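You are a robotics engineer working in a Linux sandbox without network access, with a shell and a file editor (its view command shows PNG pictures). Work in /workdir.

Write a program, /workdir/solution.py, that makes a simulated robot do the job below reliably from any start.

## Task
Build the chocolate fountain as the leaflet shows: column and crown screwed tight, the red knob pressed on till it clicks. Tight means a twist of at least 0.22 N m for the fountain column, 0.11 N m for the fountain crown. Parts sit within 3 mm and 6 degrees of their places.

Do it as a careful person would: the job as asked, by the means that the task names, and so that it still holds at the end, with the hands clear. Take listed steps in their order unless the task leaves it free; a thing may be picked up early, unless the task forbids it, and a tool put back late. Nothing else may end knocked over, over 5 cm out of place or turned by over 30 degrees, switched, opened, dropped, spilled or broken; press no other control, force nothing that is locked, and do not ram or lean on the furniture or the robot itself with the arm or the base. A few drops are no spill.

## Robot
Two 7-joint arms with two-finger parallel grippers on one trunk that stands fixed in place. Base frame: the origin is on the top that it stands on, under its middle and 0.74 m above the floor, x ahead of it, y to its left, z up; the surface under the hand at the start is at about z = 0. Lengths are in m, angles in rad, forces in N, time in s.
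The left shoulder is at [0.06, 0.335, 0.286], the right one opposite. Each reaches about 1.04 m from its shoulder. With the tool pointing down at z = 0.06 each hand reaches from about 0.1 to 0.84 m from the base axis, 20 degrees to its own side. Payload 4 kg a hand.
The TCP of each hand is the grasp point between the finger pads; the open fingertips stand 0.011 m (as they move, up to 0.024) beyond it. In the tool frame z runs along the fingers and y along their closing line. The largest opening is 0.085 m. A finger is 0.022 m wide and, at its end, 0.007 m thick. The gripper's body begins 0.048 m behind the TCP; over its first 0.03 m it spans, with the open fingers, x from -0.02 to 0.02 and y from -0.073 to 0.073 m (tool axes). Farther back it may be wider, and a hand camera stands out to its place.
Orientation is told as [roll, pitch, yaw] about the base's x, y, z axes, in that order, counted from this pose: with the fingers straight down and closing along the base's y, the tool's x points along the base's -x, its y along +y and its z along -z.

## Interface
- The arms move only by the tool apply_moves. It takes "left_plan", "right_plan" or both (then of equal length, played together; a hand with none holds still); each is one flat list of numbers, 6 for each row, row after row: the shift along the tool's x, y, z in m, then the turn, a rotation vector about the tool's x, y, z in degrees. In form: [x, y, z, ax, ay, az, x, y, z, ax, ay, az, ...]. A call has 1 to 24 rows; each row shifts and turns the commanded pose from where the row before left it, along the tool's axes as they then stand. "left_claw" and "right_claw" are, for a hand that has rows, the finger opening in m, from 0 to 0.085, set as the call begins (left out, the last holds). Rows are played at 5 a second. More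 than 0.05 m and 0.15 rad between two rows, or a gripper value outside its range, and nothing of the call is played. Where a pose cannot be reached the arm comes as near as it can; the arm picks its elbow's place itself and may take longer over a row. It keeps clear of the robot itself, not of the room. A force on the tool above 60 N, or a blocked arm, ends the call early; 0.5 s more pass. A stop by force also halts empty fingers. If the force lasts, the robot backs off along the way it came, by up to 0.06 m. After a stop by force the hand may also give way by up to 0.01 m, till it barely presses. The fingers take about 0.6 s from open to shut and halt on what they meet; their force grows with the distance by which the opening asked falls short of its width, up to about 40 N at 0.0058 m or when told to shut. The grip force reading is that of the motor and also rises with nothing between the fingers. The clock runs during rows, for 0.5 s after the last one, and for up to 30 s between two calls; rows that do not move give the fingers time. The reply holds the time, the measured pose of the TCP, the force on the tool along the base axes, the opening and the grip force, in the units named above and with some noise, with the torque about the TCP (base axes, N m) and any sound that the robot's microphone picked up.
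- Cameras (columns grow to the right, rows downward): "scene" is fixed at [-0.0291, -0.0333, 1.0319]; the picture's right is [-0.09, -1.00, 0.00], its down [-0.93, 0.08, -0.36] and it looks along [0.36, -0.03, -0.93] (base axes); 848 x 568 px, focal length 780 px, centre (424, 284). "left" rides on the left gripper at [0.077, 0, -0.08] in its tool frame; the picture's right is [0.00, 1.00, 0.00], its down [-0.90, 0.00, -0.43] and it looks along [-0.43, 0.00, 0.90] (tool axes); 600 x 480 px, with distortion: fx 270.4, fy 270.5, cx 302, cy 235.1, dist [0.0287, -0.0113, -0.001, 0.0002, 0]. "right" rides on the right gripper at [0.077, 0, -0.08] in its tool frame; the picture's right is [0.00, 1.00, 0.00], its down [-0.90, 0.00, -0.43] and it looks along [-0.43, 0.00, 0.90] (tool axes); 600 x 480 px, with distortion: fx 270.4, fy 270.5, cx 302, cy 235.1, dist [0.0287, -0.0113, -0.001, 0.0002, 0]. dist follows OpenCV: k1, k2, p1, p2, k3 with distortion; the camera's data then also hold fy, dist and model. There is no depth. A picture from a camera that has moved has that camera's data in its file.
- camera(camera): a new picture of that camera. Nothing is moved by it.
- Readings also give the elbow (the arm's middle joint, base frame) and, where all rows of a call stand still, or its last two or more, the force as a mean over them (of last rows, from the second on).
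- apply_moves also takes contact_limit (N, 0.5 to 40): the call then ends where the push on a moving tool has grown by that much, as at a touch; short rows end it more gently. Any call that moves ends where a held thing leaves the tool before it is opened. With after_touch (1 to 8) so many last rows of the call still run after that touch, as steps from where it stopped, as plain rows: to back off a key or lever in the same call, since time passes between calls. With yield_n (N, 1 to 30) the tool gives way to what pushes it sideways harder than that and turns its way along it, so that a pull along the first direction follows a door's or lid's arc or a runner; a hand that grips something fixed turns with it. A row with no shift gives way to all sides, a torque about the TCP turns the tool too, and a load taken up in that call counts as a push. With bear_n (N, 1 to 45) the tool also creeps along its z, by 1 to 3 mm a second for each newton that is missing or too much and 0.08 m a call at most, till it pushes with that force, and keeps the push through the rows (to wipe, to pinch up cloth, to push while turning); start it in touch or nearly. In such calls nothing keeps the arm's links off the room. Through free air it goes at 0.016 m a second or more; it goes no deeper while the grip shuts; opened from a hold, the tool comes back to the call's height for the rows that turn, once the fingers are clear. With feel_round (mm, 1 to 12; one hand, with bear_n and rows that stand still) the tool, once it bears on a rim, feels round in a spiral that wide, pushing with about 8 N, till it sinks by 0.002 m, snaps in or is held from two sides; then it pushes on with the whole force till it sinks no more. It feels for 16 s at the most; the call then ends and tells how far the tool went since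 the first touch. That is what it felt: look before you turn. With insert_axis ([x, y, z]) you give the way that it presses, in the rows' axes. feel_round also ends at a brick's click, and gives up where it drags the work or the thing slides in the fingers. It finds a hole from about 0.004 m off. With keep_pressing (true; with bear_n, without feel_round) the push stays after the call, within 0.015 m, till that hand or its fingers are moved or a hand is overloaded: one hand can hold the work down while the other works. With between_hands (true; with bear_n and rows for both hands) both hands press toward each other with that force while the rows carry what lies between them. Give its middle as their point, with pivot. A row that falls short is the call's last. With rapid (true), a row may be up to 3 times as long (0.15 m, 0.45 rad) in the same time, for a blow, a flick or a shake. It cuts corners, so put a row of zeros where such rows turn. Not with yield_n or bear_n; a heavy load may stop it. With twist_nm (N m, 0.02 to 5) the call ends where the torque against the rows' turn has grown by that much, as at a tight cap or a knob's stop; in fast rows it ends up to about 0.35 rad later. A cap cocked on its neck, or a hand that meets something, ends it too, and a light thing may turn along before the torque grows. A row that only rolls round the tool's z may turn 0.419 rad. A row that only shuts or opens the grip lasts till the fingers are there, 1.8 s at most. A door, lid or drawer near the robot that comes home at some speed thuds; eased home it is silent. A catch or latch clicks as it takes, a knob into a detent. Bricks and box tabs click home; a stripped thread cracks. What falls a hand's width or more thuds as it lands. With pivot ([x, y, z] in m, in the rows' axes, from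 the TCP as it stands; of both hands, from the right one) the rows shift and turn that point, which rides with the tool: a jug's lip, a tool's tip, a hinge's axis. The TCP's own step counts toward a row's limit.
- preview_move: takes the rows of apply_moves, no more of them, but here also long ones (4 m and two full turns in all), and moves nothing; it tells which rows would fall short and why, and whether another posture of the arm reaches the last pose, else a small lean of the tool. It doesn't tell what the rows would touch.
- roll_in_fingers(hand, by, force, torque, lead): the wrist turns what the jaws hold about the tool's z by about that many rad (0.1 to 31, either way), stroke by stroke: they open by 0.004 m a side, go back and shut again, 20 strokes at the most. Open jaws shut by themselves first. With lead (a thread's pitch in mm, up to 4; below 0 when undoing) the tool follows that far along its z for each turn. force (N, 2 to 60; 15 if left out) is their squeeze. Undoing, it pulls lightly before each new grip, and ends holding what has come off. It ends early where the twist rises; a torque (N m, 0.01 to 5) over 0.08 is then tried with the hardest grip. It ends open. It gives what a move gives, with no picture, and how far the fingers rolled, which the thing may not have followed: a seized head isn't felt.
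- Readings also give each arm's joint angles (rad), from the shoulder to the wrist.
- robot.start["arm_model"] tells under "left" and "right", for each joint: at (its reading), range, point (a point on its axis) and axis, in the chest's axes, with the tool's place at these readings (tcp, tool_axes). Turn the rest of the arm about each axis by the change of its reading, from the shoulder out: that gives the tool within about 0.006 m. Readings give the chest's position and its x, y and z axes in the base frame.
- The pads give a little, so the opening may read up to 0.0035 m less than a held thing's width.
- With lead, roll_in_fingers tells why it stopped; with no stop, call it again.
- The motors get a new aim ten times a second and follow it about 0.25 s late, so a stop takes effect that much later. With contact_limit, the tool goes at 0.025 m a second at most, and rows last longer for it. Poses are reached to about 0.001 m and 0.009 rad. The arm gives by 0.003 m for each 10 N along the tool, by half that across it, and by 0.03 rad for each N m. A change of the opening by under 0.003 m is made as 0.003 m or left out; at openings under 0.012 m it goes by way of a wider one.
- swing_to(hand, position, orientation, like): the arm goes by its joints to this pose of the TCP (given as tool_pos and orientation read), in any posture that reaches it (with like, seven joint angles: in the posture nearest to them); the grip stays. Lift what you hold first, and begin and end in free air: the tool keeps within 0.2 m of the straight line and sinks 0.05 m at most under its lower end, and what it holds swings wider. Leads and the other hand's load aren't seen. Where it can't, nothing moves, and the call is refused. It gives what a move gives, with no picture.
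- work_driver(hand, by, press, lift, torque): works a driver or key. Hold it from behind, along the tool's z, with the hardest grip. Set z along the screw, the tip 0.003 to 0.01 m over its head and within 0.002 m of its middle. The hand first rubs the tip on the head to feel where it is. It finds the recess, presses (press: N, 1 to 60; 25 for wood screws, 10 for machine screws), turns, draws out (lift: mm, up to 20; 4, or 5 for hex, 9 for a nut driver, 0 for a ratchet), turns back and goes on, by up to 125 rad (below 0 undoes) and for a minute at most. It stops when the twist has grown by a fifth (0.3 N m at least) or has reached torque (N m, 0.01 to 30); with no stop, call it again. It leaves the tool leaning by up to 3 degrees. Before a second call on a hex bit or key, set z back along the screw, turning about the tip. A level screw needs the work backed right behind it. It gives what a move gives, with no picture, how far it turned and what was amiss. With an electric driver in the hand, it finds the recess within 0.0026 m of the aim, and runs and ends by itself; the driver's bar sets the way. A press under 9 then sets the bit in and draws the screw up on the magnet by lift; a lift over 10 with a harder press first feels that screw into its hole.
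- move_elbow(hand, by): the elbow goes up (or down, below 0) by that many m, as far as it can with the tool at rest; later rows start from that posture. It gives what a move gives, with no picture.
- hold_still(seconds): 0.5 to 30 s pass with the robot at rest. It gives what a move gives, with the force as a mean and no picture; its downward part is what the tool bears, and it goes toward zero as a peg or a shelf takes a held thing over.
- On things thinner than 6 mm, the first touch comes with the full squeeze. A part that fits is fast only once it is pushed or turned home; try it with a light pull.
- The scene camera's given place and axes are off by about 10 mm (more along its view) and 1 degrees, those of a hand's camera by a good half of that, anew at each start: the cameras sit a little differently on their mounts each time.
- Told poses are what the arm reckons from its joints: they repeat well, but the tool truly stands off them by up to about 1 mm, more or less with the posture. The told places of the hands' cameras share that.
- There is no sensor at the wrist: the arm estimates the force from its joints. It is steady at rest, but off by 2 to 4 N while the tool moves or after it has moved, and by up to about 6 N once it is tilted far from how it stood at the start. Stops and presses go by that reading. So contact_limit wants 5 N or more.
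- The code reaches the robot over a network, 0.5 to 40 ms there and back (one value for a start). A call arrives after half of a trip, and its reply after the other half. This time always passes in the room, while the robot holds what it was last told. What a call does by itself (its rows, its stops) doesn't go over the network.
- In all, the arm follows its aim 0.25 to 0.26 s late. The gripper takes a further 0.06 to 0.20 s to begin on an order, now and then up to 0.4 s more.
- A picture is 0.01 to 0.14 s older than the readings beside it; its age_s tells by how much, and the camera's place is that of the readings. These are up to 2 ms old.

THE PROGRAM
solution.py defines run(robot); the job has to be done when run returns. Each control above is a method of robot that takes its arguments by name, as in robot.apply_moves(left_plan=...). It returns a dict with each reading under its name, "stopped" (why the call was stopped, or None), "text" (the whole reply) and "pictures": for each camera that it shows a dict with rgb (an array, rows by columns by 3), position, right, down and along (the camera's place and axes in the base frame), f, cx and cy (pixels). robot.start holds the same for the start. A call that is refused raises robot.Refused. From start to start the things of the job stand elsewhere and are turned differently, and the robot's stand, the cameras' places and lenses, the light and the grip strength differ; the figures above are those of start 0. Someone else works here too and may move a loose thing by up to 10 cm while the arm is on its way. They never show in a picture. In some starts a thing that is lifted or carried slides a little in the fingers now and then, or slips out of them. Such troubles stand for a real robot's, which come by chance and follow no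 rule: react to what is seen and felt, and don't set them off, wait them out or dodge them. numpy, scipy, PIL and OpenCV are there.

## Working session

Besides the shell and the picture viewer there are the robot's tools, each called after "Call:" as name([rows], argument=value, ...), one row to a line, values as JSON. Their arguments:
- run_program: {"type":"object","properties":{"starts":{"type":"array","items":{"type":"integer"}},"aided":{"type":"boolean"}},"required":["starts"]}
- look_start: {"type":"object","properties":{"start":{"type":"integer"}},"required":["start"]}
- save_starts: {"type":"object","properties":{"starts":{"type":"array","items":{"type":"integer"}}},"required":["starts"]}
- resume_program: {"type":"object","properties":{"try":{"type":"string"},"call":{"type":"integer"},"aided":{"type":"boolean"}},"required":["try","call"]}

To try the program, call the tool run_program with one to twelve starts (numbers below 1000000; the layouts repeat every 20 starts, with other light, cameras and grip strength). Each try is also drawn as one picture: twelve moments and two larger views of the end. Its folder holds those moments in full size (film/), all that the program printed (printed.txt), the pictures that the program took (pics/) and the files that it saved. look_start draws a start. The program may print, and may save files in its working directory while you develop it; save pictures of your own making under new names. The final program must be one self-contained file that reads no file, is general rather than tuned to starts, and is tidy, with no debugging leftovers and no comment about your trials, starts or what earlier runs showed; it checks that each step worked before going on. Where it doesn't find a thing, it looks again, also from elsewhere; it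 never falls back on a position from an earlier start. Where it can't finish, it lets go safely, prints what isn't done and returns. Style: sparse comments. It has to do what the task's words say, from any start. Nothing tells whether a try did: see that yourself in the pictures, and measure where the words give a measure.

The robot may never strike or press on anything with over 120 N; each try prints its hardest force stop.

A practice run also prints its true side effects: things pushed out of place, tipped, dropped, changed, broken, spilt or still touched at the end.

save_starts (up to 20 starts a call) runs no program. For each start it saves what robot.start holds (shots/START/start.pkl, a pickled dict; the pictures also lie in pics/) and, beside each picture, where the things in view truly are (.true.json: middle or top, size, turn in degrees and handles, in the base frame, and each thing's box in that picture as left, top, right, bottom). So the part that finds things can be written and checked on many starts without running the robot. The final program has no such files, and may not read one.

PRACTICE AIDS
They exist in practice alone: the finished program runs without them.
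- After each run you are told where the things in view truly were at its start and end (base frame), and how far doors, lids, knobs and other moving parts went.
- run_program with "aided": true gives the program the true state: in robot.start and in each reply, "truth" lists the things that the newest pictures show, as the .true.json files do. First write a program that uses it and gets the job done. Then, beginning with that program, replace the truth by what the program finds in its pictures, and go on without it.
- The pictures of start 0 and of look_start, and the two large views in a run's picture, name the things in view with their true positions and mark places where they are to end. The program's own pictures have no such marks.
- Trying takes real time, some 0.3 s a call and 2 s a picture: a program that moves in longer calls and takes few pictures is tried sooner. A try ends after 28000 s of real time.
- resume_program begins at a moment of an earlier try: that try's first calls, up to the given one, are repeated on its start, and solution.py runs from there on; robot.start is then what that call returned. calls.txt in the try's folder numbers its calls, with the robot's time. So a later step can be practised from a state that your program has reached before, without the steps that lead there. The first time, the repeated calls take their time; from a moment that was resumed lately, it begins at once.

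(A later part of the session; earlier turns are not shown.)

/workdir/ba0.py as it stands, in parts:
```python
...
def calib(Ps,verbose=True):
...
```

View /workdir/v/a.png

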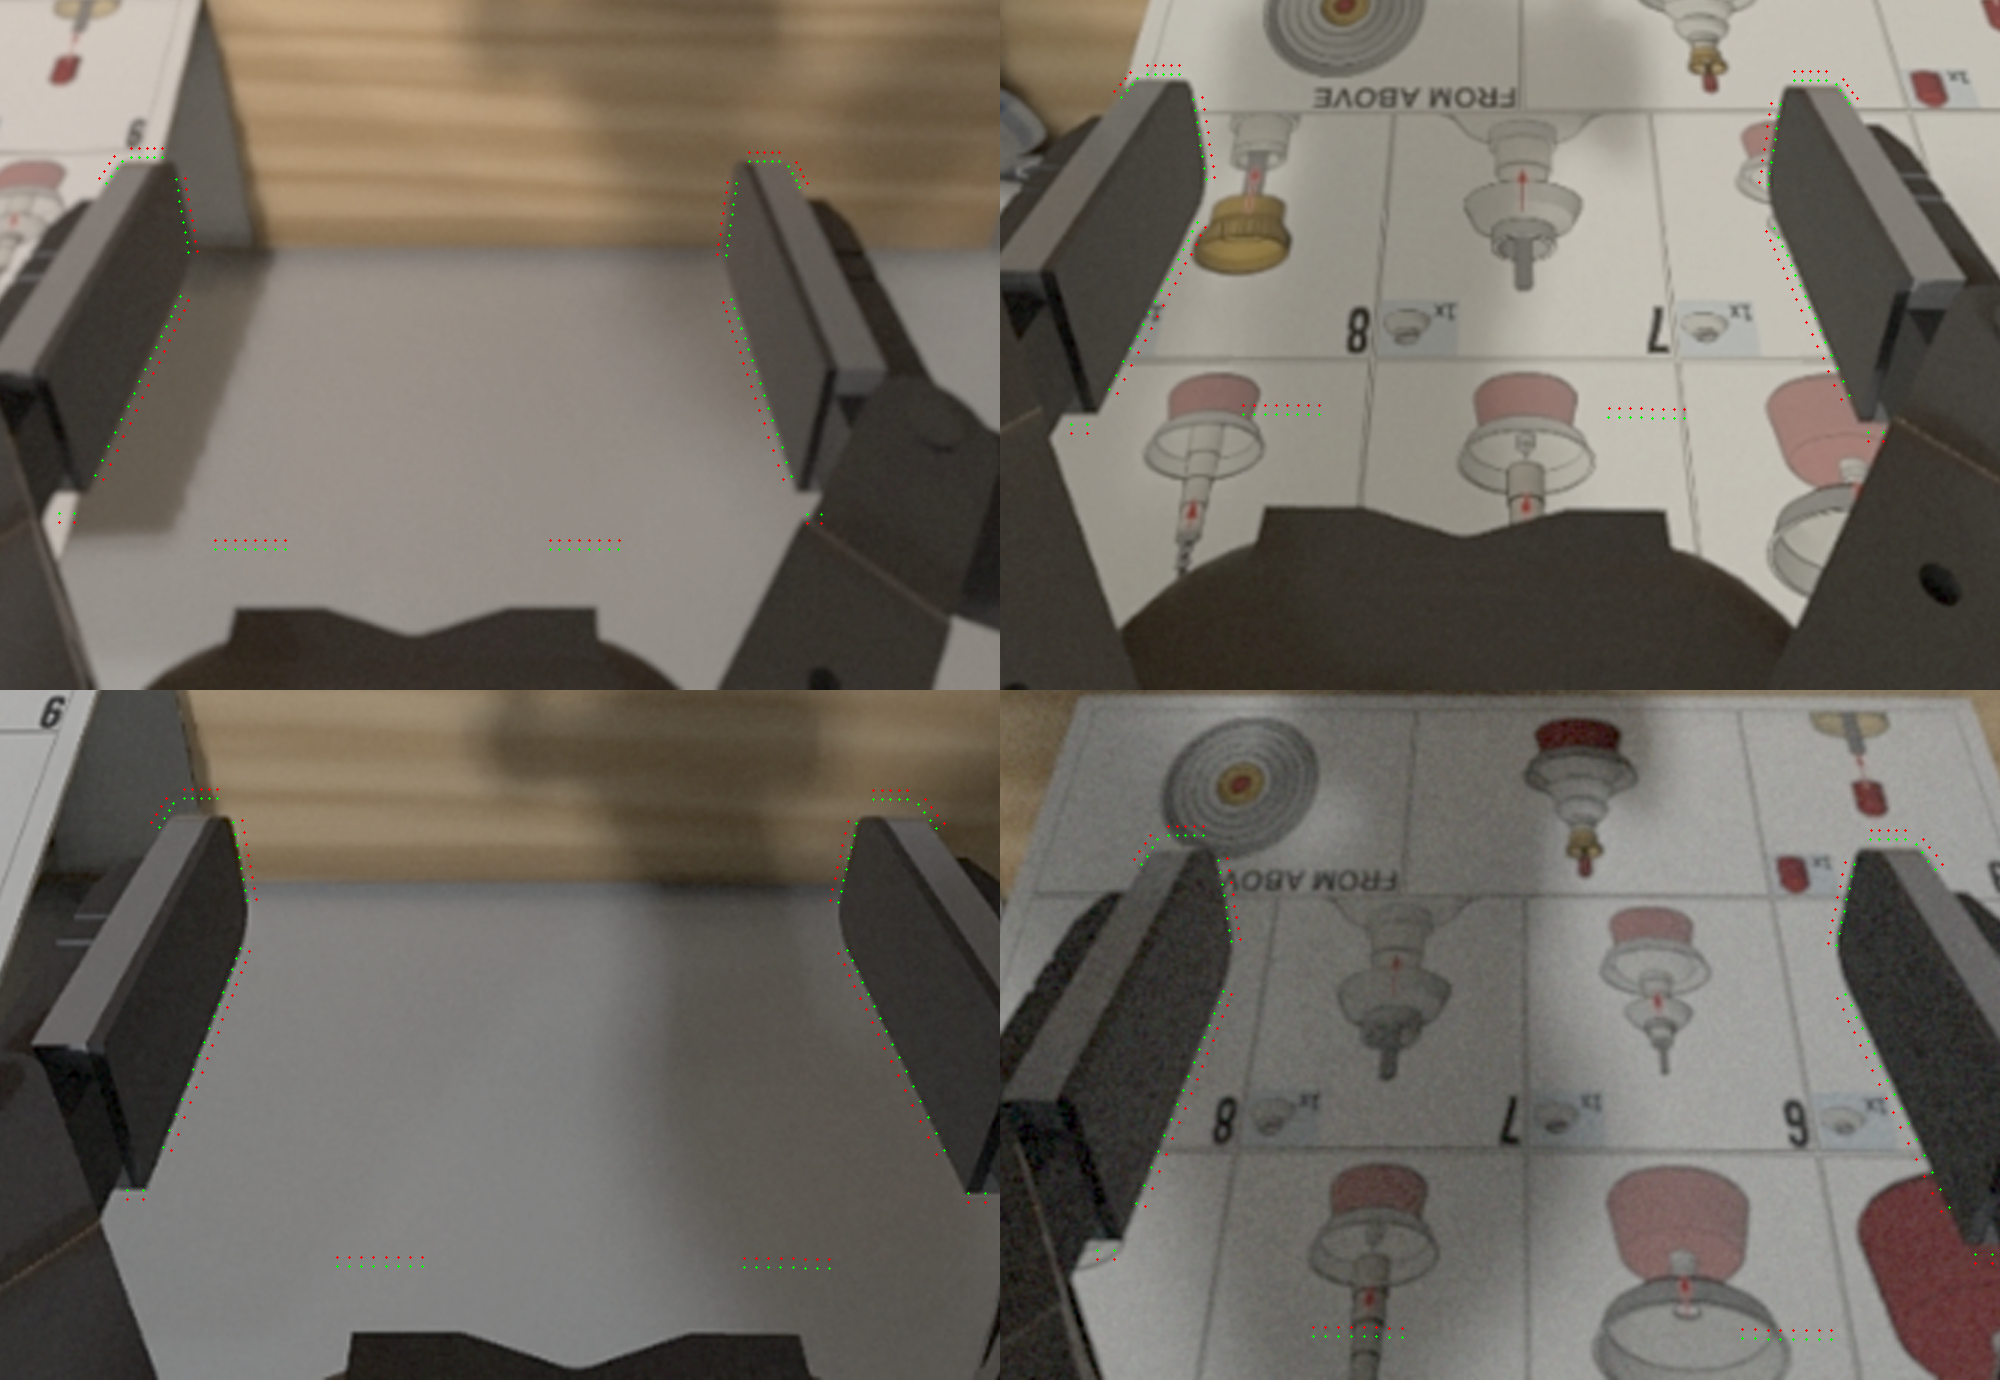

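```bash
cd /workdir; cat > lib1.py <<'EOF'
import numpy as np, cv2, pickle
from scipy.spatial.transform import Rotation as Rot
np.set_printoptions(precision=4, suppress=True, linewidth=200)
DOWN = np.diag([-1.0, 1.0, -1.0])
CAM = np.array([0.077, 0, -0.08])
def orient(yaw=0.0, pitch=0.0, roll=0.0):
    return Rot.from_euler('xyz', [roll, pitch, yaw], degrees=True).as_matrix() @ DOWN
class Bot:
    def __init__(s, robot):
        s.r = robot; s.last = robot.start; s.log = []; s.truth = {}
        s.note(robot.start)
    def note(s, r):
        for t in r.get('truth', []): s.truth[t['name']] = t
    def pose(s, h):
        return np.array(s.last[h + '_tool_pos'], float), Rot.from_euler('xyz', s.last[h + '_orientation']).as_matrix() @ DOWN
    def call(s, name, **k):
        s.last = getattr(s.r, name)(**k)
        extra = [l for l in s.last['text'].split('\n') if not l.startswith(('time:', 'left_', 'right_', 'chest', 'left joints', 'right joints'))]
        if extra: print('   >>', name, extra)
        return s.last
    def rows(s, h, p1, R1, step=0.045, astep=0.14):
        p0, R0 = s.pose(h)
        rv = Rot.from_matrix(R0.T @ R1).as_rotvec()
        n = max(1, int(np.ceil(max(np.linalg.norm(p1 - p0) / step, np.linalg.norm(rv) / astep))))
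        out = []
        for i in range(n):
            Ri = R0 @ Rot.from_rotvec(rv * i / n).as_matrix()
            out.append(list(Ri.T @ (p1 - p0) / n) + list(np.degrees(rv / n)))
        return out
    def play(s, h, rows, claw=None, **k):
        a = {h + '_plan': [float(x) for r in rows for x in r]}
        if claw is not None: a[h + '_claw'] = claw
        return s.call('apply_moves', **a, **k)
    def go(s, h, p, R=None, claw=None, step=0.045, astep=0.14, **k):
        if R is None: R = s.pose(h)[1]
        rows = s.rows(h, np.array(p, float), R, step, astep)
        for i in range(0, len(rows), 24):
            s.play(h, rows[i:i + 24], claw, **k)
            if s.last['stopped']: break
        return s.last
    def fine(s, h, p, R=None, **k):
        s.go(h, p, R, **k); s.go(h, p, R)
    def grip(s, h, w, n=4):
        s.play(h, [[0] * 6] * n, w)
    def snap(s, c, tag=''):
        r = s.r.camera(camera=c); s.note(r)
        s.log.append((c, tag, r['pictures'][c], {k: v for k, v in s.last.items() if k not in ('pictures', 'text', 'arm_model')}, r.get('truth')))
        return r['pictures'][c]
    def where(s, name):
        return np.array(s.truth[name]['centre'])
    def look(s, h, target, dist, yaw, pitch, roll=0, d=(-0.55, 0, 0.835)):
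        R = orient(yaw, pitch, roll)
        s.go(h, np.array(target) - R @ (np.array(d) * dist + CAM), R)
    def show(s, h, tag=''):
        l = s.last
        print(tag, h[0], 't', l['time'], l[h + '_tool_pos'], l[h + '_orientation'], 'F', l[h + '_wrist_force'], 'T', l[h + '_ft_torque'], 'w', l[h + '_grip_width'], l[h + '_grasp_force'], 'E', l[h + '_elbow'], 'q7', l[h + '_joint angles'][6])
    def save(s):
        pickle.dump(s.log, open('log.pkl', 'wb'))
EOF
cat lib1.py > solution.py; cat >> solution.py <<'EOF'
def run(robot):
    b = Bot(robot)
    def shot(h,tag=''):
        b.call('hold_still',seconds=0.5); b.show(h,tag); b.snap(h,tag)
    b.go('right',[0.4,-0.35,0.33],orient())
    h='left'
    b.call('move_elbow',hand=h,by=0.1); b.show(h)
    b.go(h,[0.36,0.17,0.26],orient()); b.show(h)
    for i in range(3): shot(h,'rest')
    for yaw in (45,90,135,180,135,90):
        b.go(h,[0.36,0.17,0.26],orient(yaw)); shot(h,'yaw')
    for p in ([0.28,0.25,0.25],[0.44,0.25,0.25],[0.44,0.08,0.25],[0.28,0.08,0.25],[0.28,0.22,0.12]):
        b.go(h,p,orient(90)); shot(h,'tr')
    b.go(h,[0.3,0.22,0.3],orient(90))
    t=[0.36,0.17,0.05]
    for a in [(0.33,90,-20),(0.33,90,25),(0.33,45,-20),(0.33,10,25),(0.33,10,-10)]:
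        b.look(h,t,*a); shot(h,'tilt')
    b.go(h,[0.42,0.3,0.35],orient(20))
    b.call('move_elbow',hand=h,by=0.1); b.show(h)
    h='right'
    b.go(h,[0.33,-0.3,0.18],orient())
    for yaw in (0,45,90,135,180,135,90):
        b.go(h,[0.33,-0.3,0.18],orient(yaw)); shot(h,'yaw')
    for p in ([0.25,-0.35,0.18],[0.42,-0.35,0.18],[0.42,-0.15,0.25],[0.25,-0.15,0.25]):
        b.go(h,p,orient(90)); shot(h,'tr')
    t=[0.34,-0.33,0.02]
    for a in [(0.3,90,-25),(0.3,90,25),(0.3,45,-20),(0.3,10,25),(0.3,10,-15)]:
        b.look(h,t,*a); shot(h,'tilt')
    b.go(h,[0.4,-0.35,0.33],orient(90))
    b.save()
EOF
```

```text
(no output)
```

Call:
run_program(starts=[0], aided=true)

```text
start 0: the program ran to its end; ended at 100 s after 110 calls; force stops 0; side effects: none; picture: runs/004_start0/film.png
truly, at the start (base frame, m): fountain base middle [0.412, -0.098, 0.042], turned -91.0 degrees; fountain basin middle [0.404, 0.218, 0.021], turned -92.0 degrees; fountain auger middle [0.329, 0.07, 0.097], turned -92.0 degrees; large fountain tier middle [0.432, -0.391, 0.02], turned -91.0 degrees; middle fountain tier middle [0.303, -0.265, 0.02], turned -91.0 degrees; small fountain tier middle [0.287, -0.41, 0.02], turned -91.0 degrees; fountain column middle [0.439, 0.066, 0.079], turned -92.0 degrees; fountain crown middle [0.263, 0.262, 0.019], turned -92.0 degrees; auger knob middle [0.259, 0.162, 0.016], turned -92.0 degrees; leaflet middle [0.644, -0.198, 0.133], turned -89.0 degrees; tier tray middle [0.372, -0.336, 0.006], turned -91.0 degrees; basin tray middle [0.363, 0.174, 0.017], turned -92.0 degrees
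truly, at the end (base frame, m): fountain base middle [0.412, -0.098, 0.042], turned -91.0 degrees; fountain basin middle [0.404, 0.218, 0.021], turned -92.0 degrees; fountain auger middle [0.329, 0.07, 0.097], turned -92.0 degrees; large fountain tier middle [0.432, -0.391, 0.02], turned -91.0 degrees; middle fountain tier middle [0.303, -0.265, 0.02], turned -91.0 degrees; small fountain tier middle [0.287, -0.41, 0.02], turned -91.0 degrees; fountain column middle [0.439, 0.066, 0.079], turned -92.0 degrees; fountain crown middle [0.263, 0.262, 0.019], turned -92.0 degrees; auger knob middle [0.259, 0.162, 0.016], turned -92.0 degrees; basin tray middle [0.363, 0.174, 0.017], turned -92.0 degrees; tier tray middle [0.372, -0.336, 0.006], turned -91.0 degrees; leaflet middle [0.644, -0.198, 0.133], turned -89.0 degrees
 0.1 E [0.3182, -0.6421, 0.4011] q7 2.929
   >> apply_moves ['right hand out of reach, approached as far as the arm can: row 2 (row 2: joint 6, 7 at its end (1 is at the shoulder); short by 0.004 m and 0.0 rad)', 'stops so far: 2']
   >> hold_still ['stops so far: 2']
tr r t 75.7 [0.3315, -0.35, 0.1795] [0.001, 0.002, 1.564] F [-0.7, -0.1, 0.7] T [0.2, 0.22, -0.13] w 0.0852 0.0 E [0.3561, -0.6252, 0.34] q7 3.061
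   >> apply_moves ['stops so far: 2']
   >> hold_still ['stops so far: 2']
tr r t 79.2 [0.4197, -0.1502, 0.2513] [-0.002, -0.002, 1.571] F [0.0, -0.2, 0.5] T [0.13, 0.2, 0.09] w 0.0852 0.0 E [0.445, -0.432, 0.4221] q7 3.061
   >> apply_moves ['stops so far: 2']
   >> hold_still ['stops so far: 2']
tr r t 82.4 [0.2499, -0.1484, 0.25] [-0.002, -0.002, 1.571] F [-0.8, -0.6, 0.7] T [0.37, 0.22, 0.05] w 0.0852 0.1 E [0.3971, -0.4239, 0.521] q7 2.667
   >> apply_moves ['right hand out of reach, approached as far as the arm can: row 6 (row 6: joint 6, 7 at its end (1 is at the shoulder); short by 0.027 m and 0.035 rad)', 'stops so far: 2']
   >> hold_still ['stops so far: 2']
tilt r t 85.2 [0.3032, -0.3458, 0.1835] [0.0, -0.258, 1.571] F [-1.5, 1.8, 1.0] T [-0.17, 0.29, -0.02] w 0.0852 0.0 E [0.3301, -0.6531, 0.2681] q7 3.061
   >> apply_moves ['stops so far: 2']
   >> hold_still ['stops so far: 2']
tilt r t 87.8 [0.3402, -0.3381, 0.2113] [0.005, 0.437, 1.567] F [0.4, 0.1, -1.1] T [0.07, 0.11, -0.12] w 0.0852 0.1 E [0.3879, -0.518, 0.471] q7 2.983
   >> apply_moves ['stops so far: 2']
   >> hold_still ['stops so far: 2']
tilt r t 91.0 [0.2408, -0.4292, 0.1496] [-0.005, -0.353, 0.788] F [-0.7, 0.9, 1.6] T [-0.11, 0.36, 0.08] w 0.0852 0.1 E [0.052, -0.7509, 0.2819] q7 2.845
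   >> apply_moves ['stops so far: 2']
   >> hold_still ['stops so far: 2']
tilt r t 94.9 [0.332, -0.3326, 0.2115] [-0.002, 0.439, 0.175] F [-0.7, 0.8, -0.6] T [-0.18, 0.27, -0.11] w 0.0852 0.1 E [0.3159, -0.588, 0.4978] q7 2.204
   >> apply_moves ['right hand out of reach, approached as far as the arm can: row 6 (row 6: joint 4 at its end (1 is at the shoulder); short by 0.022 m and 0.122 rad)', 'stops so far: 2']
   >> hold_still ['stops so far: 2']
tilt r t 97.7 [0.2353, -0.3488, 0.1707] [0.004, -0.129, 0.178] F [0.4, -0.2, 0.7] T [0.29, 0.23, 0.07] w 0.0852 0.0 E [0.135, -0.6601, 0.5371] q7 1.937
   >> apply_moves ['right hand out of reach, approached as far as the arm can: row 9 (row 9: joint 6, 7 at its end (1 is at the shoulder); short by 0.024 m and 0.14 rad)', 'stops so far: 2']
```

```bash
cd /workdir; grep -v "\['stops so far" runs/004_start0/printed.txt | cut -c1-210 | sed 's/F \[.*w 0.0852//' | head -48
```

```text
   >> move_elbow ['left hand out of reach, approached as far as the arm can: row 1']
 l t 2.4 [0.4268, 0.1697, 0.3127] [0.0, 0.0, 0.002]  0.0 E [0.1721, 0.3411, 0.6912] q7 2.571
 l t 3.3 [0.3601, 0.1695, 0.2603] [0.002, -0.003, 0.002]  0.2 E [0.1301, 0.3401, 0.701] q7 2.524
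rest l t 4.3 [0.36, 0.1699, 0.26] [0.0, 0.002, 0.002]  0.0 E [0.1301, 0.3401, 0.701] q7 2.527
rest l t 5.3 [0.36, 0.1699, 0.2601] [0.0, 0.0, 0.002]  0.1 E [0.1301, 0.3401, 0.701] q7 2.527
rest l t 6.4 [0.36, 0.1699, 0.26] [0.0, 0.0, 0.002]  0.0 E [0.1301, 0.3401, 0.701] q7 2.527
yaw l t 9.2 [0.3599, 0.1699, 0.26] [0.004, 0.001, 0.779]  0.1 E [0.1269, 0.3332, 0.7011] q7 1.778
yaw l t 12.0 [0.3601, 0.1694, 0.2602] [0.0, 0.004, 1.574]  0.1 E [0.122, 0.3279, 0.7019] q7 1.009
yaw l t 14.8 [0.3602, 0.1702, 0.2602] [-0.002, -0.001, 2.356]  0.1 E [0.1199, 0.323, 0.7019] q7 0.239
yaw l t 17.6 [0.3602, 0.17, 0.2599] [0.001, 0.005, 3.141]  0.0 E [0.1161, 0.3199, 0.7028] q7 -0.529
yaw l t 20.3 [0.36, 0.1704, 0.2602] [-0.002, -0.002, 2.36]  0.1 E [0.1191, 0.3231, 0.702] q7 0.237
yaw l t 23.1 [0.3601, 0.1699, 0.2602] [0.005, 0.002, 1.567]  0.0 E [0.1239, 0.328, 0.702] q7 1.018
tr l t 25.4 [0.2798, 0.2502, 0.2497] [-0.002, 0.001, 1.567]  0.1 E [0.013, 0.3351, 0.7041] q7 1.29
tr l t 27.8 [0.4403, 0.2507, 0.2496] [-0.002, 0.002, 1.576]  0.2 E [0.1681, 0.3359, 0.6921] q7 1.288
tr l t 30.4 [0.4397, 0.0795, 0.2497] [0.002, -0.002, 1.569]  0.0 E [0.2221, 0.276, 0.6709] q7 0.859
tr l t 32.9 [0.2806, 0.0801, 0.2502] [0.002, -0.002, 1.569]  0.1 E [0.1181, 0.307, 0.702] q7 0.646
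tr l t 35.6 [0.2797, 0.2194, 0.12] [0.002, -0.002, 1.569]  0.1 E [0.147, 0.317, 0.6972] q7 0.974
tilt l t 40.1 [0.3594, 0.0051, 0.1972] [0.002, -0.354, 1.571]  0.0 E [0.257, 0.164, 0.619] q7 0.358
tilt l t 43.2 [0.3608, 0.1582, 0.2714] [-0.003, 0.44, 1.569]  0.1 E [0.096, 0.367, 0.7039] q7 1.578
tilt l t 46.4 [0.243, 0.0527, 0.1982] [-0.002, -0.349, 0.786]  0.1 E [0.2089, 0.2341, 0.667] q7 0.548
   >> apply_moves ['the left upper arm leant on something, up to 25 N', 'stops so far: 1', 'stopped in row 8 (left hand): the arm was blocked (upper arm on something outside); the commanded pose is now the meas
tilt l t 50.5 [0.3328, 0.1499, 0.2618] [0.019, 0.319, 0.262]  0.0 E [0.285, 0.441, 0.6242] q7 1.871
tilt l t 53.0 [0.225, 0.146, 0.2249] [-0.001, -0.174, 0.171]  0.0 E [0.11, 0.3951, 0.6991] q7 1.546
   >> apply_moves ['the left upper arm leant on something, up to 42 N', 'stops so far: 2', 'stopped in row 4 (left hand): the arm was blocked (upper arm on something outside); the commanded pose is now the meas
   >> move_elbow ['left hand out of reach, approached as far as the arm can: row 1', 'the left upper arm leant on something, up to 10 N', 'stops so far: 2']
 l t 55.4 [0.2718, 0.1826, 0.2553] [-0.002, -0.135, 0.208]  0.0 E [0.094, 0.424, 0.6949] q7 1.822
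yaw r t 58.5 [0.3301, -0.3004, 0.1803] [0.002, -0.002, 0.002]  0.0 E [0.144, -0.4791, 0.6708] q7 2.403
yaw r t 61.2 [0.3307, -0.2994, 0.1792] [0.005, 0.005, 0.779]  0.1 E [0.2031, -0.56, 0.6079] q7 2.831
yaw r t 64.0 [0.3297, -0.2997, 0.18] [0.0, 0.004, 1.573]  0.1 E [0.3577, -0.6009, 0.4079] q7 3.061
   >> apply_moves ['right hand out of reach, approached as far as the arm can: row 2 (row 2: joint 6, 7 at its end (1 is at the shoulder); short by 0.002 m and 0.07 rad)', 'stops so far: 2']
yaw r t 66.0 [0.3279, -0.2993, 0.179] [-0.01, 0.002, 1.763]  0.1 E [0.405, -0.564, 0.3409] q7 3.056
   >> apply_moves ['right hand out of reach, approached as far as the arm can: row 1 (row 1: joint 6, 7 at its end (1 is at the shoulder); short by 0.001 m and 0.14 rad)', 'stops so far: 2']
yaw r t 67.8 [0.3277, -0.2984, 0.1793] [-0.011, 0.002, 1.771]  0.0 E [0.4058, -0.5631, 0.3399] q7 3.061
   >> apply_moves ['right hand out of reach, approached as far as the arm can: row 1 (row 1: joint 6, 7 at its end (1 is at the shoulder); short by 0.001 m and 0.105 rad)', 'stops so far: 2']
yaw r t 69.6 [0.3268, -0.2981, 0.1793] [-0.01, 0.002, 1.779]  0.1 E [0.4068, -0.563, 0.3401] q7 3.065
yaw r t 71.6 [0.33, -0.2999, 0.1798] [0.0, 0.003, 1.572]  0.2 E [0.3761, -0.5912, 0.3829] q7 3.0
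tr r t 73.7 [0.2493, -0.3498, 0.1799] [0.0, 0.004, 1.573]  0.1 E [0.3182, -0.6421, 0.4011] q7 2.929
   >> apply_moves ['right hand out of reach, approached as far as the arm can: row 2 (row 2: joint 6, 7 at its end (1 is at the shoulder); short by 0.004 m and 0.0 rad)', 'stops so far: 2']
tr r t 75.7 [0.3315, -0.35, 0.1795] [0.001, 0.002, 1.564]  0.0 E [0.3561, -0.6252, 0.34] q7 3.061
tr r t 79.2 [0.4197, -0.1502, 0.2513] [-0.002, -0.002, 1.571]  0.0 E [0.445, -0.432, 0.4221] q7 3.061
tr r t 82.4 [0.2499, -0.1484, 0.25] [-0.002, -0.002, 1.571]  0.1 E [0.3971, -0.4239, 0.521] q7 2.667
   >> apply_moves ['right hand out of reach, approached as far as the arm can: row 6 (row 6: joint 6, 7 at its end (1 is at the shoulder); short by 0.027 m and 0.035 rad)', 'stops so far: 2']
tilt r t 85.2 [0.3032, -0.3458, 0.1835] [0.0, -0.258, 1.571]  0.0 E [0.3301, -0.6531, 0.2681] q7 3.061
tilt r t 87.8 [0.3402, -0.3381, 0.2113] [0.005, 0.437, 1.567]  0.1 E [0.3879, -0.518, 0.471] q7 2.983
tilt r t 91.0 [0.2408, -0.4292, 0.1496] [-0.005, -0.353, 0.788]  0.1 E [0.052, -0.7509, 0.2819] q7 2.845
tilt r t 94.9 [0.332, -0.3326, 0.2115] [-0.002, 0.439, 0.175]  0.1 E [0.3159, -0.588, 0.4978] q7 2.204
   >> apply_moves ['right hand out of reach, approached as far as the arm can: row 6 (row 6: joint 4 at its end (1 is at the shoulder); short by 0.022 m and 0.122 rad)', 'stops so far: 2']
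tilt r t 97.7 [0.2353, -0.3488, 0.1707] [0.004, -0.129, 0.178]  0.0 E [0.135, -0.6601, 0.5371] q7 1.937
```

```bash
cd /workdir; cat > t1.py <<'EOF'
from ba0 import *
L=pickle.load(open('runs/004_start0/log.pkl','rb'))
X={}
for h in ('left','right'):
    print(h)
    Ps=[P for c,t,P,r,_ in L if c==h][(2 if h=='left' else 0):]
    X[h]=calib(Ps); calib(Ps[::2]); calib(Ps[1::2])
    calib([P for c,t,P,r,_ in L if c==h and t!='tilt'])
    L3=pickle.load(open('runs/003_start0/log.pkl','rb'))
    X[h]=calib(Ps+[d['pictures'][h] for hh,d in L3 if hh==h])
pickle.dump(X,open('cal0.pkl','wb'))
EOF
python3 t1.py; python3 -c "
import pickle,cv2,numpy as np
L=pickle.load(open('/workdir/runs/004_start0/log.pkl','rb'))
ims=[P['rgb'][...,::-1] for c,t,P,r,_ in L]
sel=[2,4,6,9,10,11,12,13,14,15,16,18]
cv2.imwrite('/workdir/v/a.png',np.vstack([np.hstack([ims[i] for i in sel[k:k+3]]) for k in range(0,12,3)]))
"
```

```text
left
3116 1027 0.365467345983714 [  8.22  -8.17 -13.21] [-0.153  0.014 -0.102]
683 150 0.36164937880365366 [  8.66  -8.23 -13.66] [-0.206 -0.048 -0.006]
695 288 0.3420228951009696 [  8.28 -11.13 -12.7 ] [-0.564 -0.002 -0.062]
1790 611 0.4093461906941482 [  7.38  -0.26 -29.86] [-0.171  0.15  -0.13 ]
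9820 4134 0.3352473242259389 [  8.26  -8.39 -13.19] [-0.185  0.002 -0.055]
right
2749 812 0.34407549695293566 [ 3.01  5.89 -7.08] [ 0.357 -0.056 -0.591]
703 229 0.35157753210765363 [ 0.47  7.04 -7.57] [ 0.546  0.324 -0.61 ]
620 170 0.35783309507007444 [ 4.69  5.48 -5.02] [ 0.4   -0.169 -0.581]
1388 420 0.3421490352920964 [3.86 1.67 0.76] [ 0.225 -0.206 -0.605]
8777 3457 0.37739383445648755 [ 3.28  5.11 -5.97] [ 0.232 -0.142 -0.579]
```

View /workdir/v/a.png

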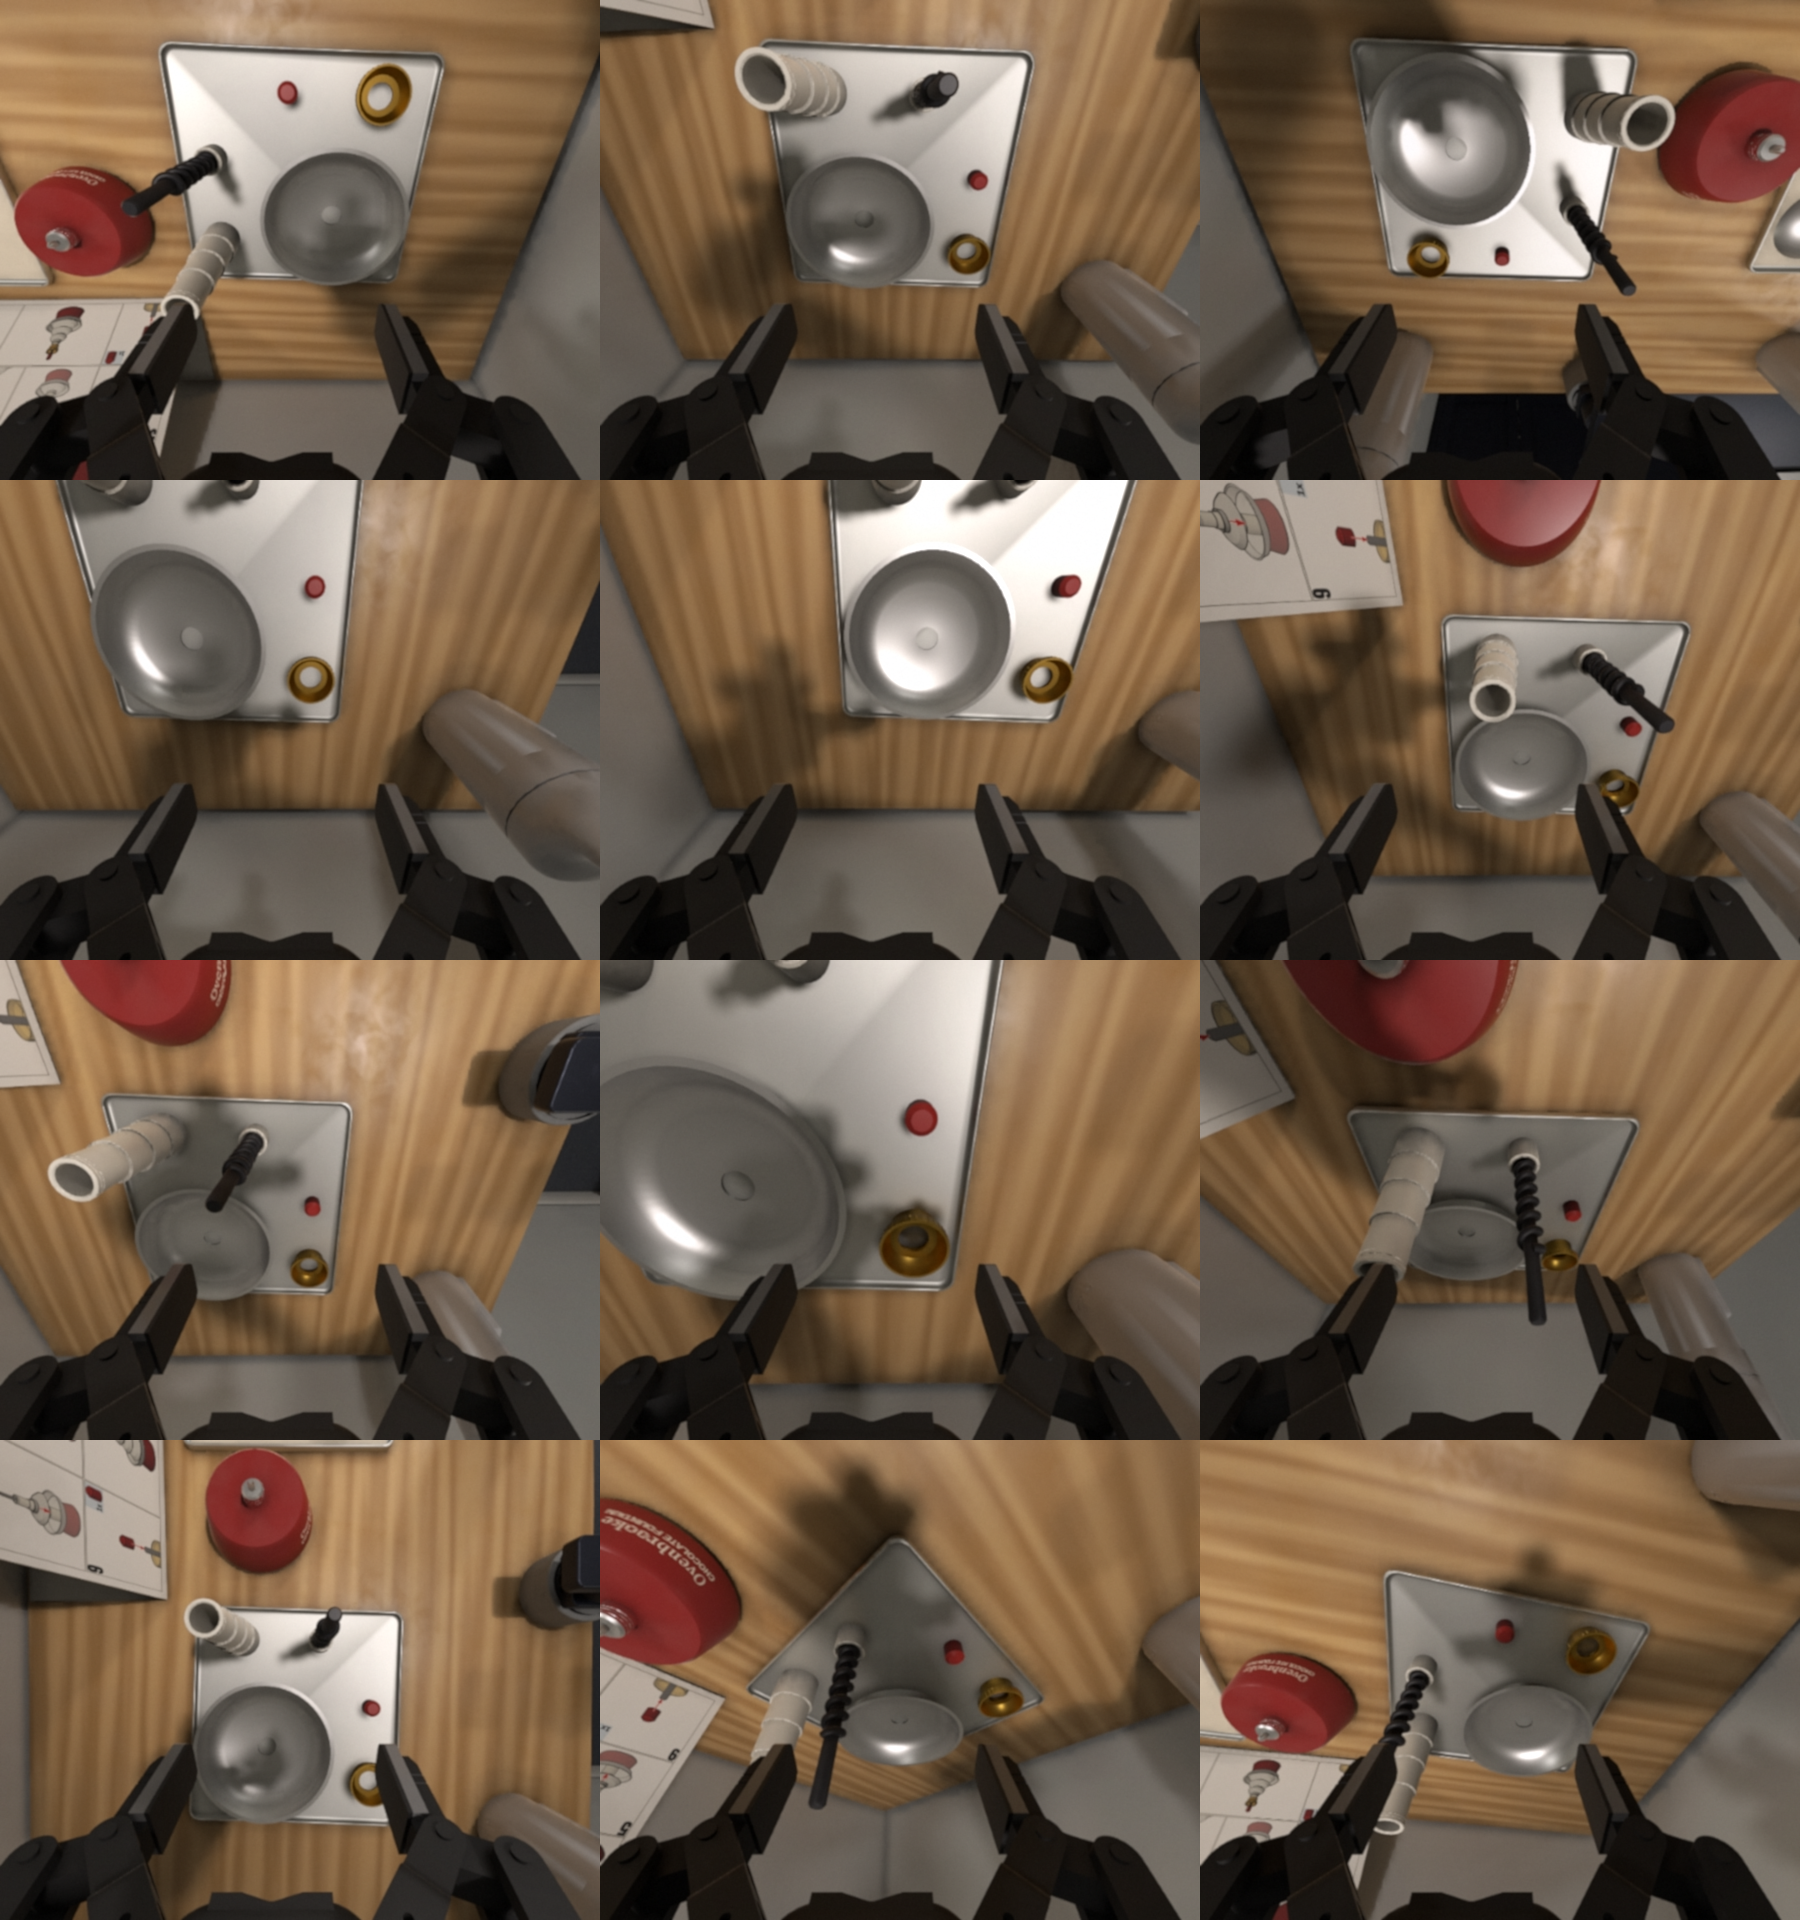

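```bash
cd /workdir; cat > kin.py <<'EOF'
class Kinematics:
    def __init__(self, start, side):
        m = start['arm_model'][side]
        self.side = 1 if side == 'left' else -1
        chest, axes = np.array(start['chest position']), np.array(start['chest axes']).T
        self.at, self.range = np.array(m['at']), np.array(m['range'])
        self.points = np.array(m['point']) @ axes.T + chest
        self.axes = np.array(m['axis']) @ axes.T
        self.axes /= np.linalg.norm(self.axes, axis=1)[:, None]
        self.tcp = axes @ m['tcp'] + chest
        self.rot = Rot.from_matrix(axes @ np.array(m['tool_axes']).T).as_matrix()

    def forward(self, q):
        R, t, points, axes = np.eye(3), np.zeros(3), [], []
        for p, a, turn in zip(self.points, self.axes, Rot.from_rotvec(self.axes * (q - self.at)[:, None]).as_matrix()):
            points.append(R @ p + t)
            axes.append(R @ a)
            R, t = R @ turn, t + R @ (p - turn @ p)
        return R @ self.tcp + t, R @ self.rot, np.array(points), np.array(axes)

    def error(self, q, p, R):
        here, turn, points, axes = self.forward(q)
        jac = np.vstack([np.cross(axes, here - points).T, axes.T])
        return np.r_[p - here, Rot.from_matrix(R @ turn.T).as_rotvec()], jac, points

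    def posture(self, p, R, q7=None):
        """Joint angles for a pose with the elbow high and a little inward."""
        s = self.side
        wrist = p - 0.31 * R[:, 2] - self.points[1]
        bearing = np.arctan2(wrist[1], wrist[0])
        spin = np.arctan2(-R[1, 0], -R[0, 0])
        q7 = wrap(np.pi + s * (bearing - spin)) if q7 is None else q7
        seed = np.array([-s * bearing, 0.4, 0, 1.7, 0, 1.1, np.clip(q7, -2.9, 2.9)])
        def cost(q):
            e, _, points = self.error(q, p, R)
            return np.r_[e[:3] * 100, e[3:] * 30, 5 * max(0, s * points[3, 1] - 0.27), 0.1 * q[4], 0.02 * q[2]]
        fit = least_squares(cost, seed, bounds=(self.range[:, 0] + 0.06, self.range[:, 1] - 0.06), max_nfev=60)
        return fit.x, np.linalg.norm(fit.fun[:6]) / 100

def wrap(a):
    return (a + np.pi) % (2 * np.pi) - np.pi
EOF
cat > t2.py <<'EOF'
from lib1 import *
from scipy.optimize import least_squares
import time
exec(open('kin.py').read())
d=pickle.load(open('shots/0/start.pkl','rb'))
L=pickle.load(open('runs/004_start0/log.pkl','rb'))
for h in ('left','right'):
    K=Kinematics(d,h)
    print([np.round(1e3*np.linalg.norm(K.forward(np.array(r[h+'_joint angles']))[0]-r[h+'_tool_pos']),1) for c,t,P,r,_ in L if c==h])
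K=Kinematics(d,'left')
t=time.time()
for name,p,yaws in [('crown',[0.204,0.267,0.03],[180,150]),('crown',[0.212,0.40,0.03],[180,200]),('basin',[0.28,0.33,0.04],[90,180]),('basin',[0.36,0.23,0.04],[0,180]),('col',[0.375,0.066,0.15],[0,90,180]),('aug',[0.287,0.211,0.18],[0,90,180]),('top',[0.28,0.03,0.42],[0,90,180]),('top',[0.41,-0.12,0.42],[0,90,180])]:
    for yaw in yaws:
        for pitch in ((0,-10,-15,-20,-25) if name=='crown' else (0,)):
            q,e=K.posture(np.array(p),orient(yaw,pitch)); print(name,p,yaw,pitch,q.round(2),round(e*1e3,1),K.forward(q)[2][3].round(3))
print(time.time()-t)
EOF
python3 t2.py
```

```text
[np.float64(1.0), np.float64(1.1), np.float64(1.0), np.float64(1.0), np.float64(0.8), np.float64(1.0), np.float64(0.6), np.float64(0.6), np.float64(0.8), np.float64(0.4), np.float64(0.9), np.float64(0.8), np.float64(0.6), np.float64(1.1), np.float64(0.9), np.float64(0.8), np.float64(0.9), np.float64(0.4), np.float64(0.6)]
[np.float64(0.3), np.float64(0.6), np.float64(0.3), np.float64(0.8), np.float64(0.3), np.float64(0.2), np.float64(0.5), np.float64(0.3), np.float64(0.6), np.float64(0.4), np.float64(0.1), np.float64(0.2), np.float64(0.3), np.float64(0.5), np.float64(0.9), np.float64(0.6)]
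crown [0.204, 0.267, 0.03] 180 0 [-0.4   0.99 -1.29  2.47  1.2   0.98 -1.83] 62.7 [0.377 0.474 0.523]
crown [0.204, 0.267, 0.03] 180 -10 [-0.38  0.82 -1.    2.47  1.01  0.69 -1.48] 29.8 [0.34  0.45  0.576]
crown [0.204, 0.267, 0.03] 180 -15 [-0.24  0.71 -0.72  2.47  0.74  0.51 -1.12] 13.9 [0.32  0.402 0.608]
crown [0.204, 0.267, 0.03] 180 -20 [ 0.21  0.6  -0.04  2.47 -0.15  0.42 -0.1 ] 1.0 [0.292 0.286 0.634]
crown [0.204, 0.267, 0.03] 180 -25 [ 0.26  0.64  0.05  2.4  -0.24  0.54  0.02] 0.0 [0.304 0.271 0.623]
crown [0.204, 0.267, 0.03] 150 0 [-0.4   0.99 -1.29  2.47  1.2   0.98 -1.3 ] 62.7 [0.377 0.474 0.523]
crown [0.204, 0.267, 0.03] 150 -10 [-0.28  0.87 -1.07  2.47  1.08  0.81 -1.17] 27.3 [0.363 0.427 0.561]
crown [0.204, 0.267, 0.03] 150 -15 [-0.11  0.73 -0.78  2.47  0.89  0.62 -0.94] 10.6 [0.336 0.368 0.601]
crown [0.204, 0.267, 0.03] 150 -20 [0.49 0.6  0.05 2.46 0.   0.43 0.08] 0.0 [0.271 0.224 0.634]
crown [0.204, 0.267, 0.03] 150 -25 [0.5  0.64 0.05 2.39 0.   0.55 0.07] 0.0 [0.284 0.215 0.623]
crown [0.212, 0.4, 0.03] 180 0 [-1.12  0.75 -0.99  2.47  1.09  0.67 -0.78] 56.3 [0.175 0.589 0.598]
crown [0.212, 0.4, 0.03] 180 -10 [-0.81  0.65 -0.65  2.47  0.87  0.54 -0.63] 24.2 [0.229 0.517 0.623]
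crown [0.212, 0.4, 0.03] 180 -15 [-0.42  0.58 -0.17  2.47  0.41  0.41 -0.14] 10.1 [0.266 0.429 0.639]
crown [0.212, 0.4, 0.03] 180 -20 [ 0.24  0.69  0.71  2.47 -0.59  0.54  0.99] 0.0 [0.325 0.271 0.608]
crown [0.212, 0.4, 0.03] 180 -25 [ 0.23  0.73  0.66  2.39 -0.46  0.62  0.83] 0.0 [0.337 0.271 0.597]
crown [0.212, 0.4, 0.03] 200 0 [-1.12  0.75 -0.99  2.47  1.09  0.67 -1.13] 56.3 [0.175 0.589 0.598]
crown [0.212, 0.4, 0.03] 200 -10 [-0.85  0.63 -0.6   2.47  0.76  0.48 -0.78] 22.0 [0.216 0.52  0.627]
crown [0.212, 0.4, 0.03] 200 -15 [-0.36  0.56  0.06  2.47 -0.04  0.39  0.11] 8.3 [0.269 0.415 0.641]
crown [0.212, 0.4, 0.03] 200 -20 [ 0.23  0.77  0.9   2.45 -0.79  0.71  1.01] 0.0 [0.349 0.271 0.586]
crown [0.212, 0.4, 0.03] 200 -25 [ 0.22  0.82  0.88  2.38 -0.7   0.8   0.92] 0.0 [0.364 0.271 0.571]
basin [0.28, 0.33, 0.04] 90 0 [-0.53  0.59 -0.71  2.47  1.    0.44  0.51] 19.0 [0.255 0.452 0.638]
basin [0.28, 0.33, 0.04] 180 0 [-0.53  0.59 -0.71  2.47  1.    0.44 -1.06] 19.0 [0.255 0.452 0.638]
basin [0.36, 0.23, 0.04] 0 0 [ 0.32  0.54 -0.    2.28 -0.    0.33  2.82] 0.0 [0.266 0.268 0.647]
basin [0.36, 0.23, 0.04] 180 0 [ 0.32  0.54 -0.    2.28 -0.    0.33 -0.32] 0.0 [0.266 0.268 0.647]
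col [0.375, 0.066, 0.15] 0 0 [ 0.69  0.43 -0.    1.86 -0.    0.85  2.45] 0.0 [0.199 0.222 0.668]
col [0.375, 0.066, 0.15] 90 0 [ 0.69  0.43 -0.    1.86 -0.    0.85  0.88] 0.0 [0.199 0.222 0.668]
col [0.375, 0.066, 0.15] 180 0 [ 0.69  0.43 -0.    1.86 -0.    0.85 -0.69] 0.0 [0.199 0.222 0.668]
aug [0.287, 0.211, 0.18] 0 0 [ 1.68  0.13  1.34  2.29 -0.17  0.83  2.91] 0.0 [0.063 0.27  0.703]
aug [0.287, 0.211, 0.18] 90 0 [ 1.68  0.13  1.34  2.29 -0.17  0.83  1.34] 0.0 [0.064 0.27  0.703]
aug [0.287, 0.211, 0.18] 180 0 [ 1.68  0.13  1.34  2.29 -0.17  0.83 -0.23] 0.0 [0.063 0.27  0.703]
top [0.28, 0.03, 0.42] 0 0 [ 1.36  0.14  0.51  1.36 -0.07  1.66  2.29] 0.0 [0.079 0.27  0.702]
top [0.28, 0.03, 0.42] 90 0 [ 1.35  0.14  0.51  1.36 -0.07  1.66  0.72] 0.0 [0.079 0.27  0.702]
top [0.28, 0.03, 0.42] 180 0 [ 1.36  0.14  0.52  1.36 -0.07  1.66 -0.85] 0.0 [0.079 0.27  0.702]
top [0.41, -0.12, 0.42] 0 0 [ 0.91  0.73 -0.01  0.42  0.    1.98  2.23] 2.9 [0.237 0.113 0.6  ]
top [0.41, -0.12, 0.42] 90 0 [ 0.91  0.73 -0.    0.42  0.    1.98  0.66] 2.9 [0.237 0.113 0.6  ]
top [0.41, -0.12, 0.42] 180 0 [ 0.91  0.73 -0.    0.43  0.    1.98 -0.91] 2.8 [0.237 0.113 0.6  ]
2.2308685779571533
```

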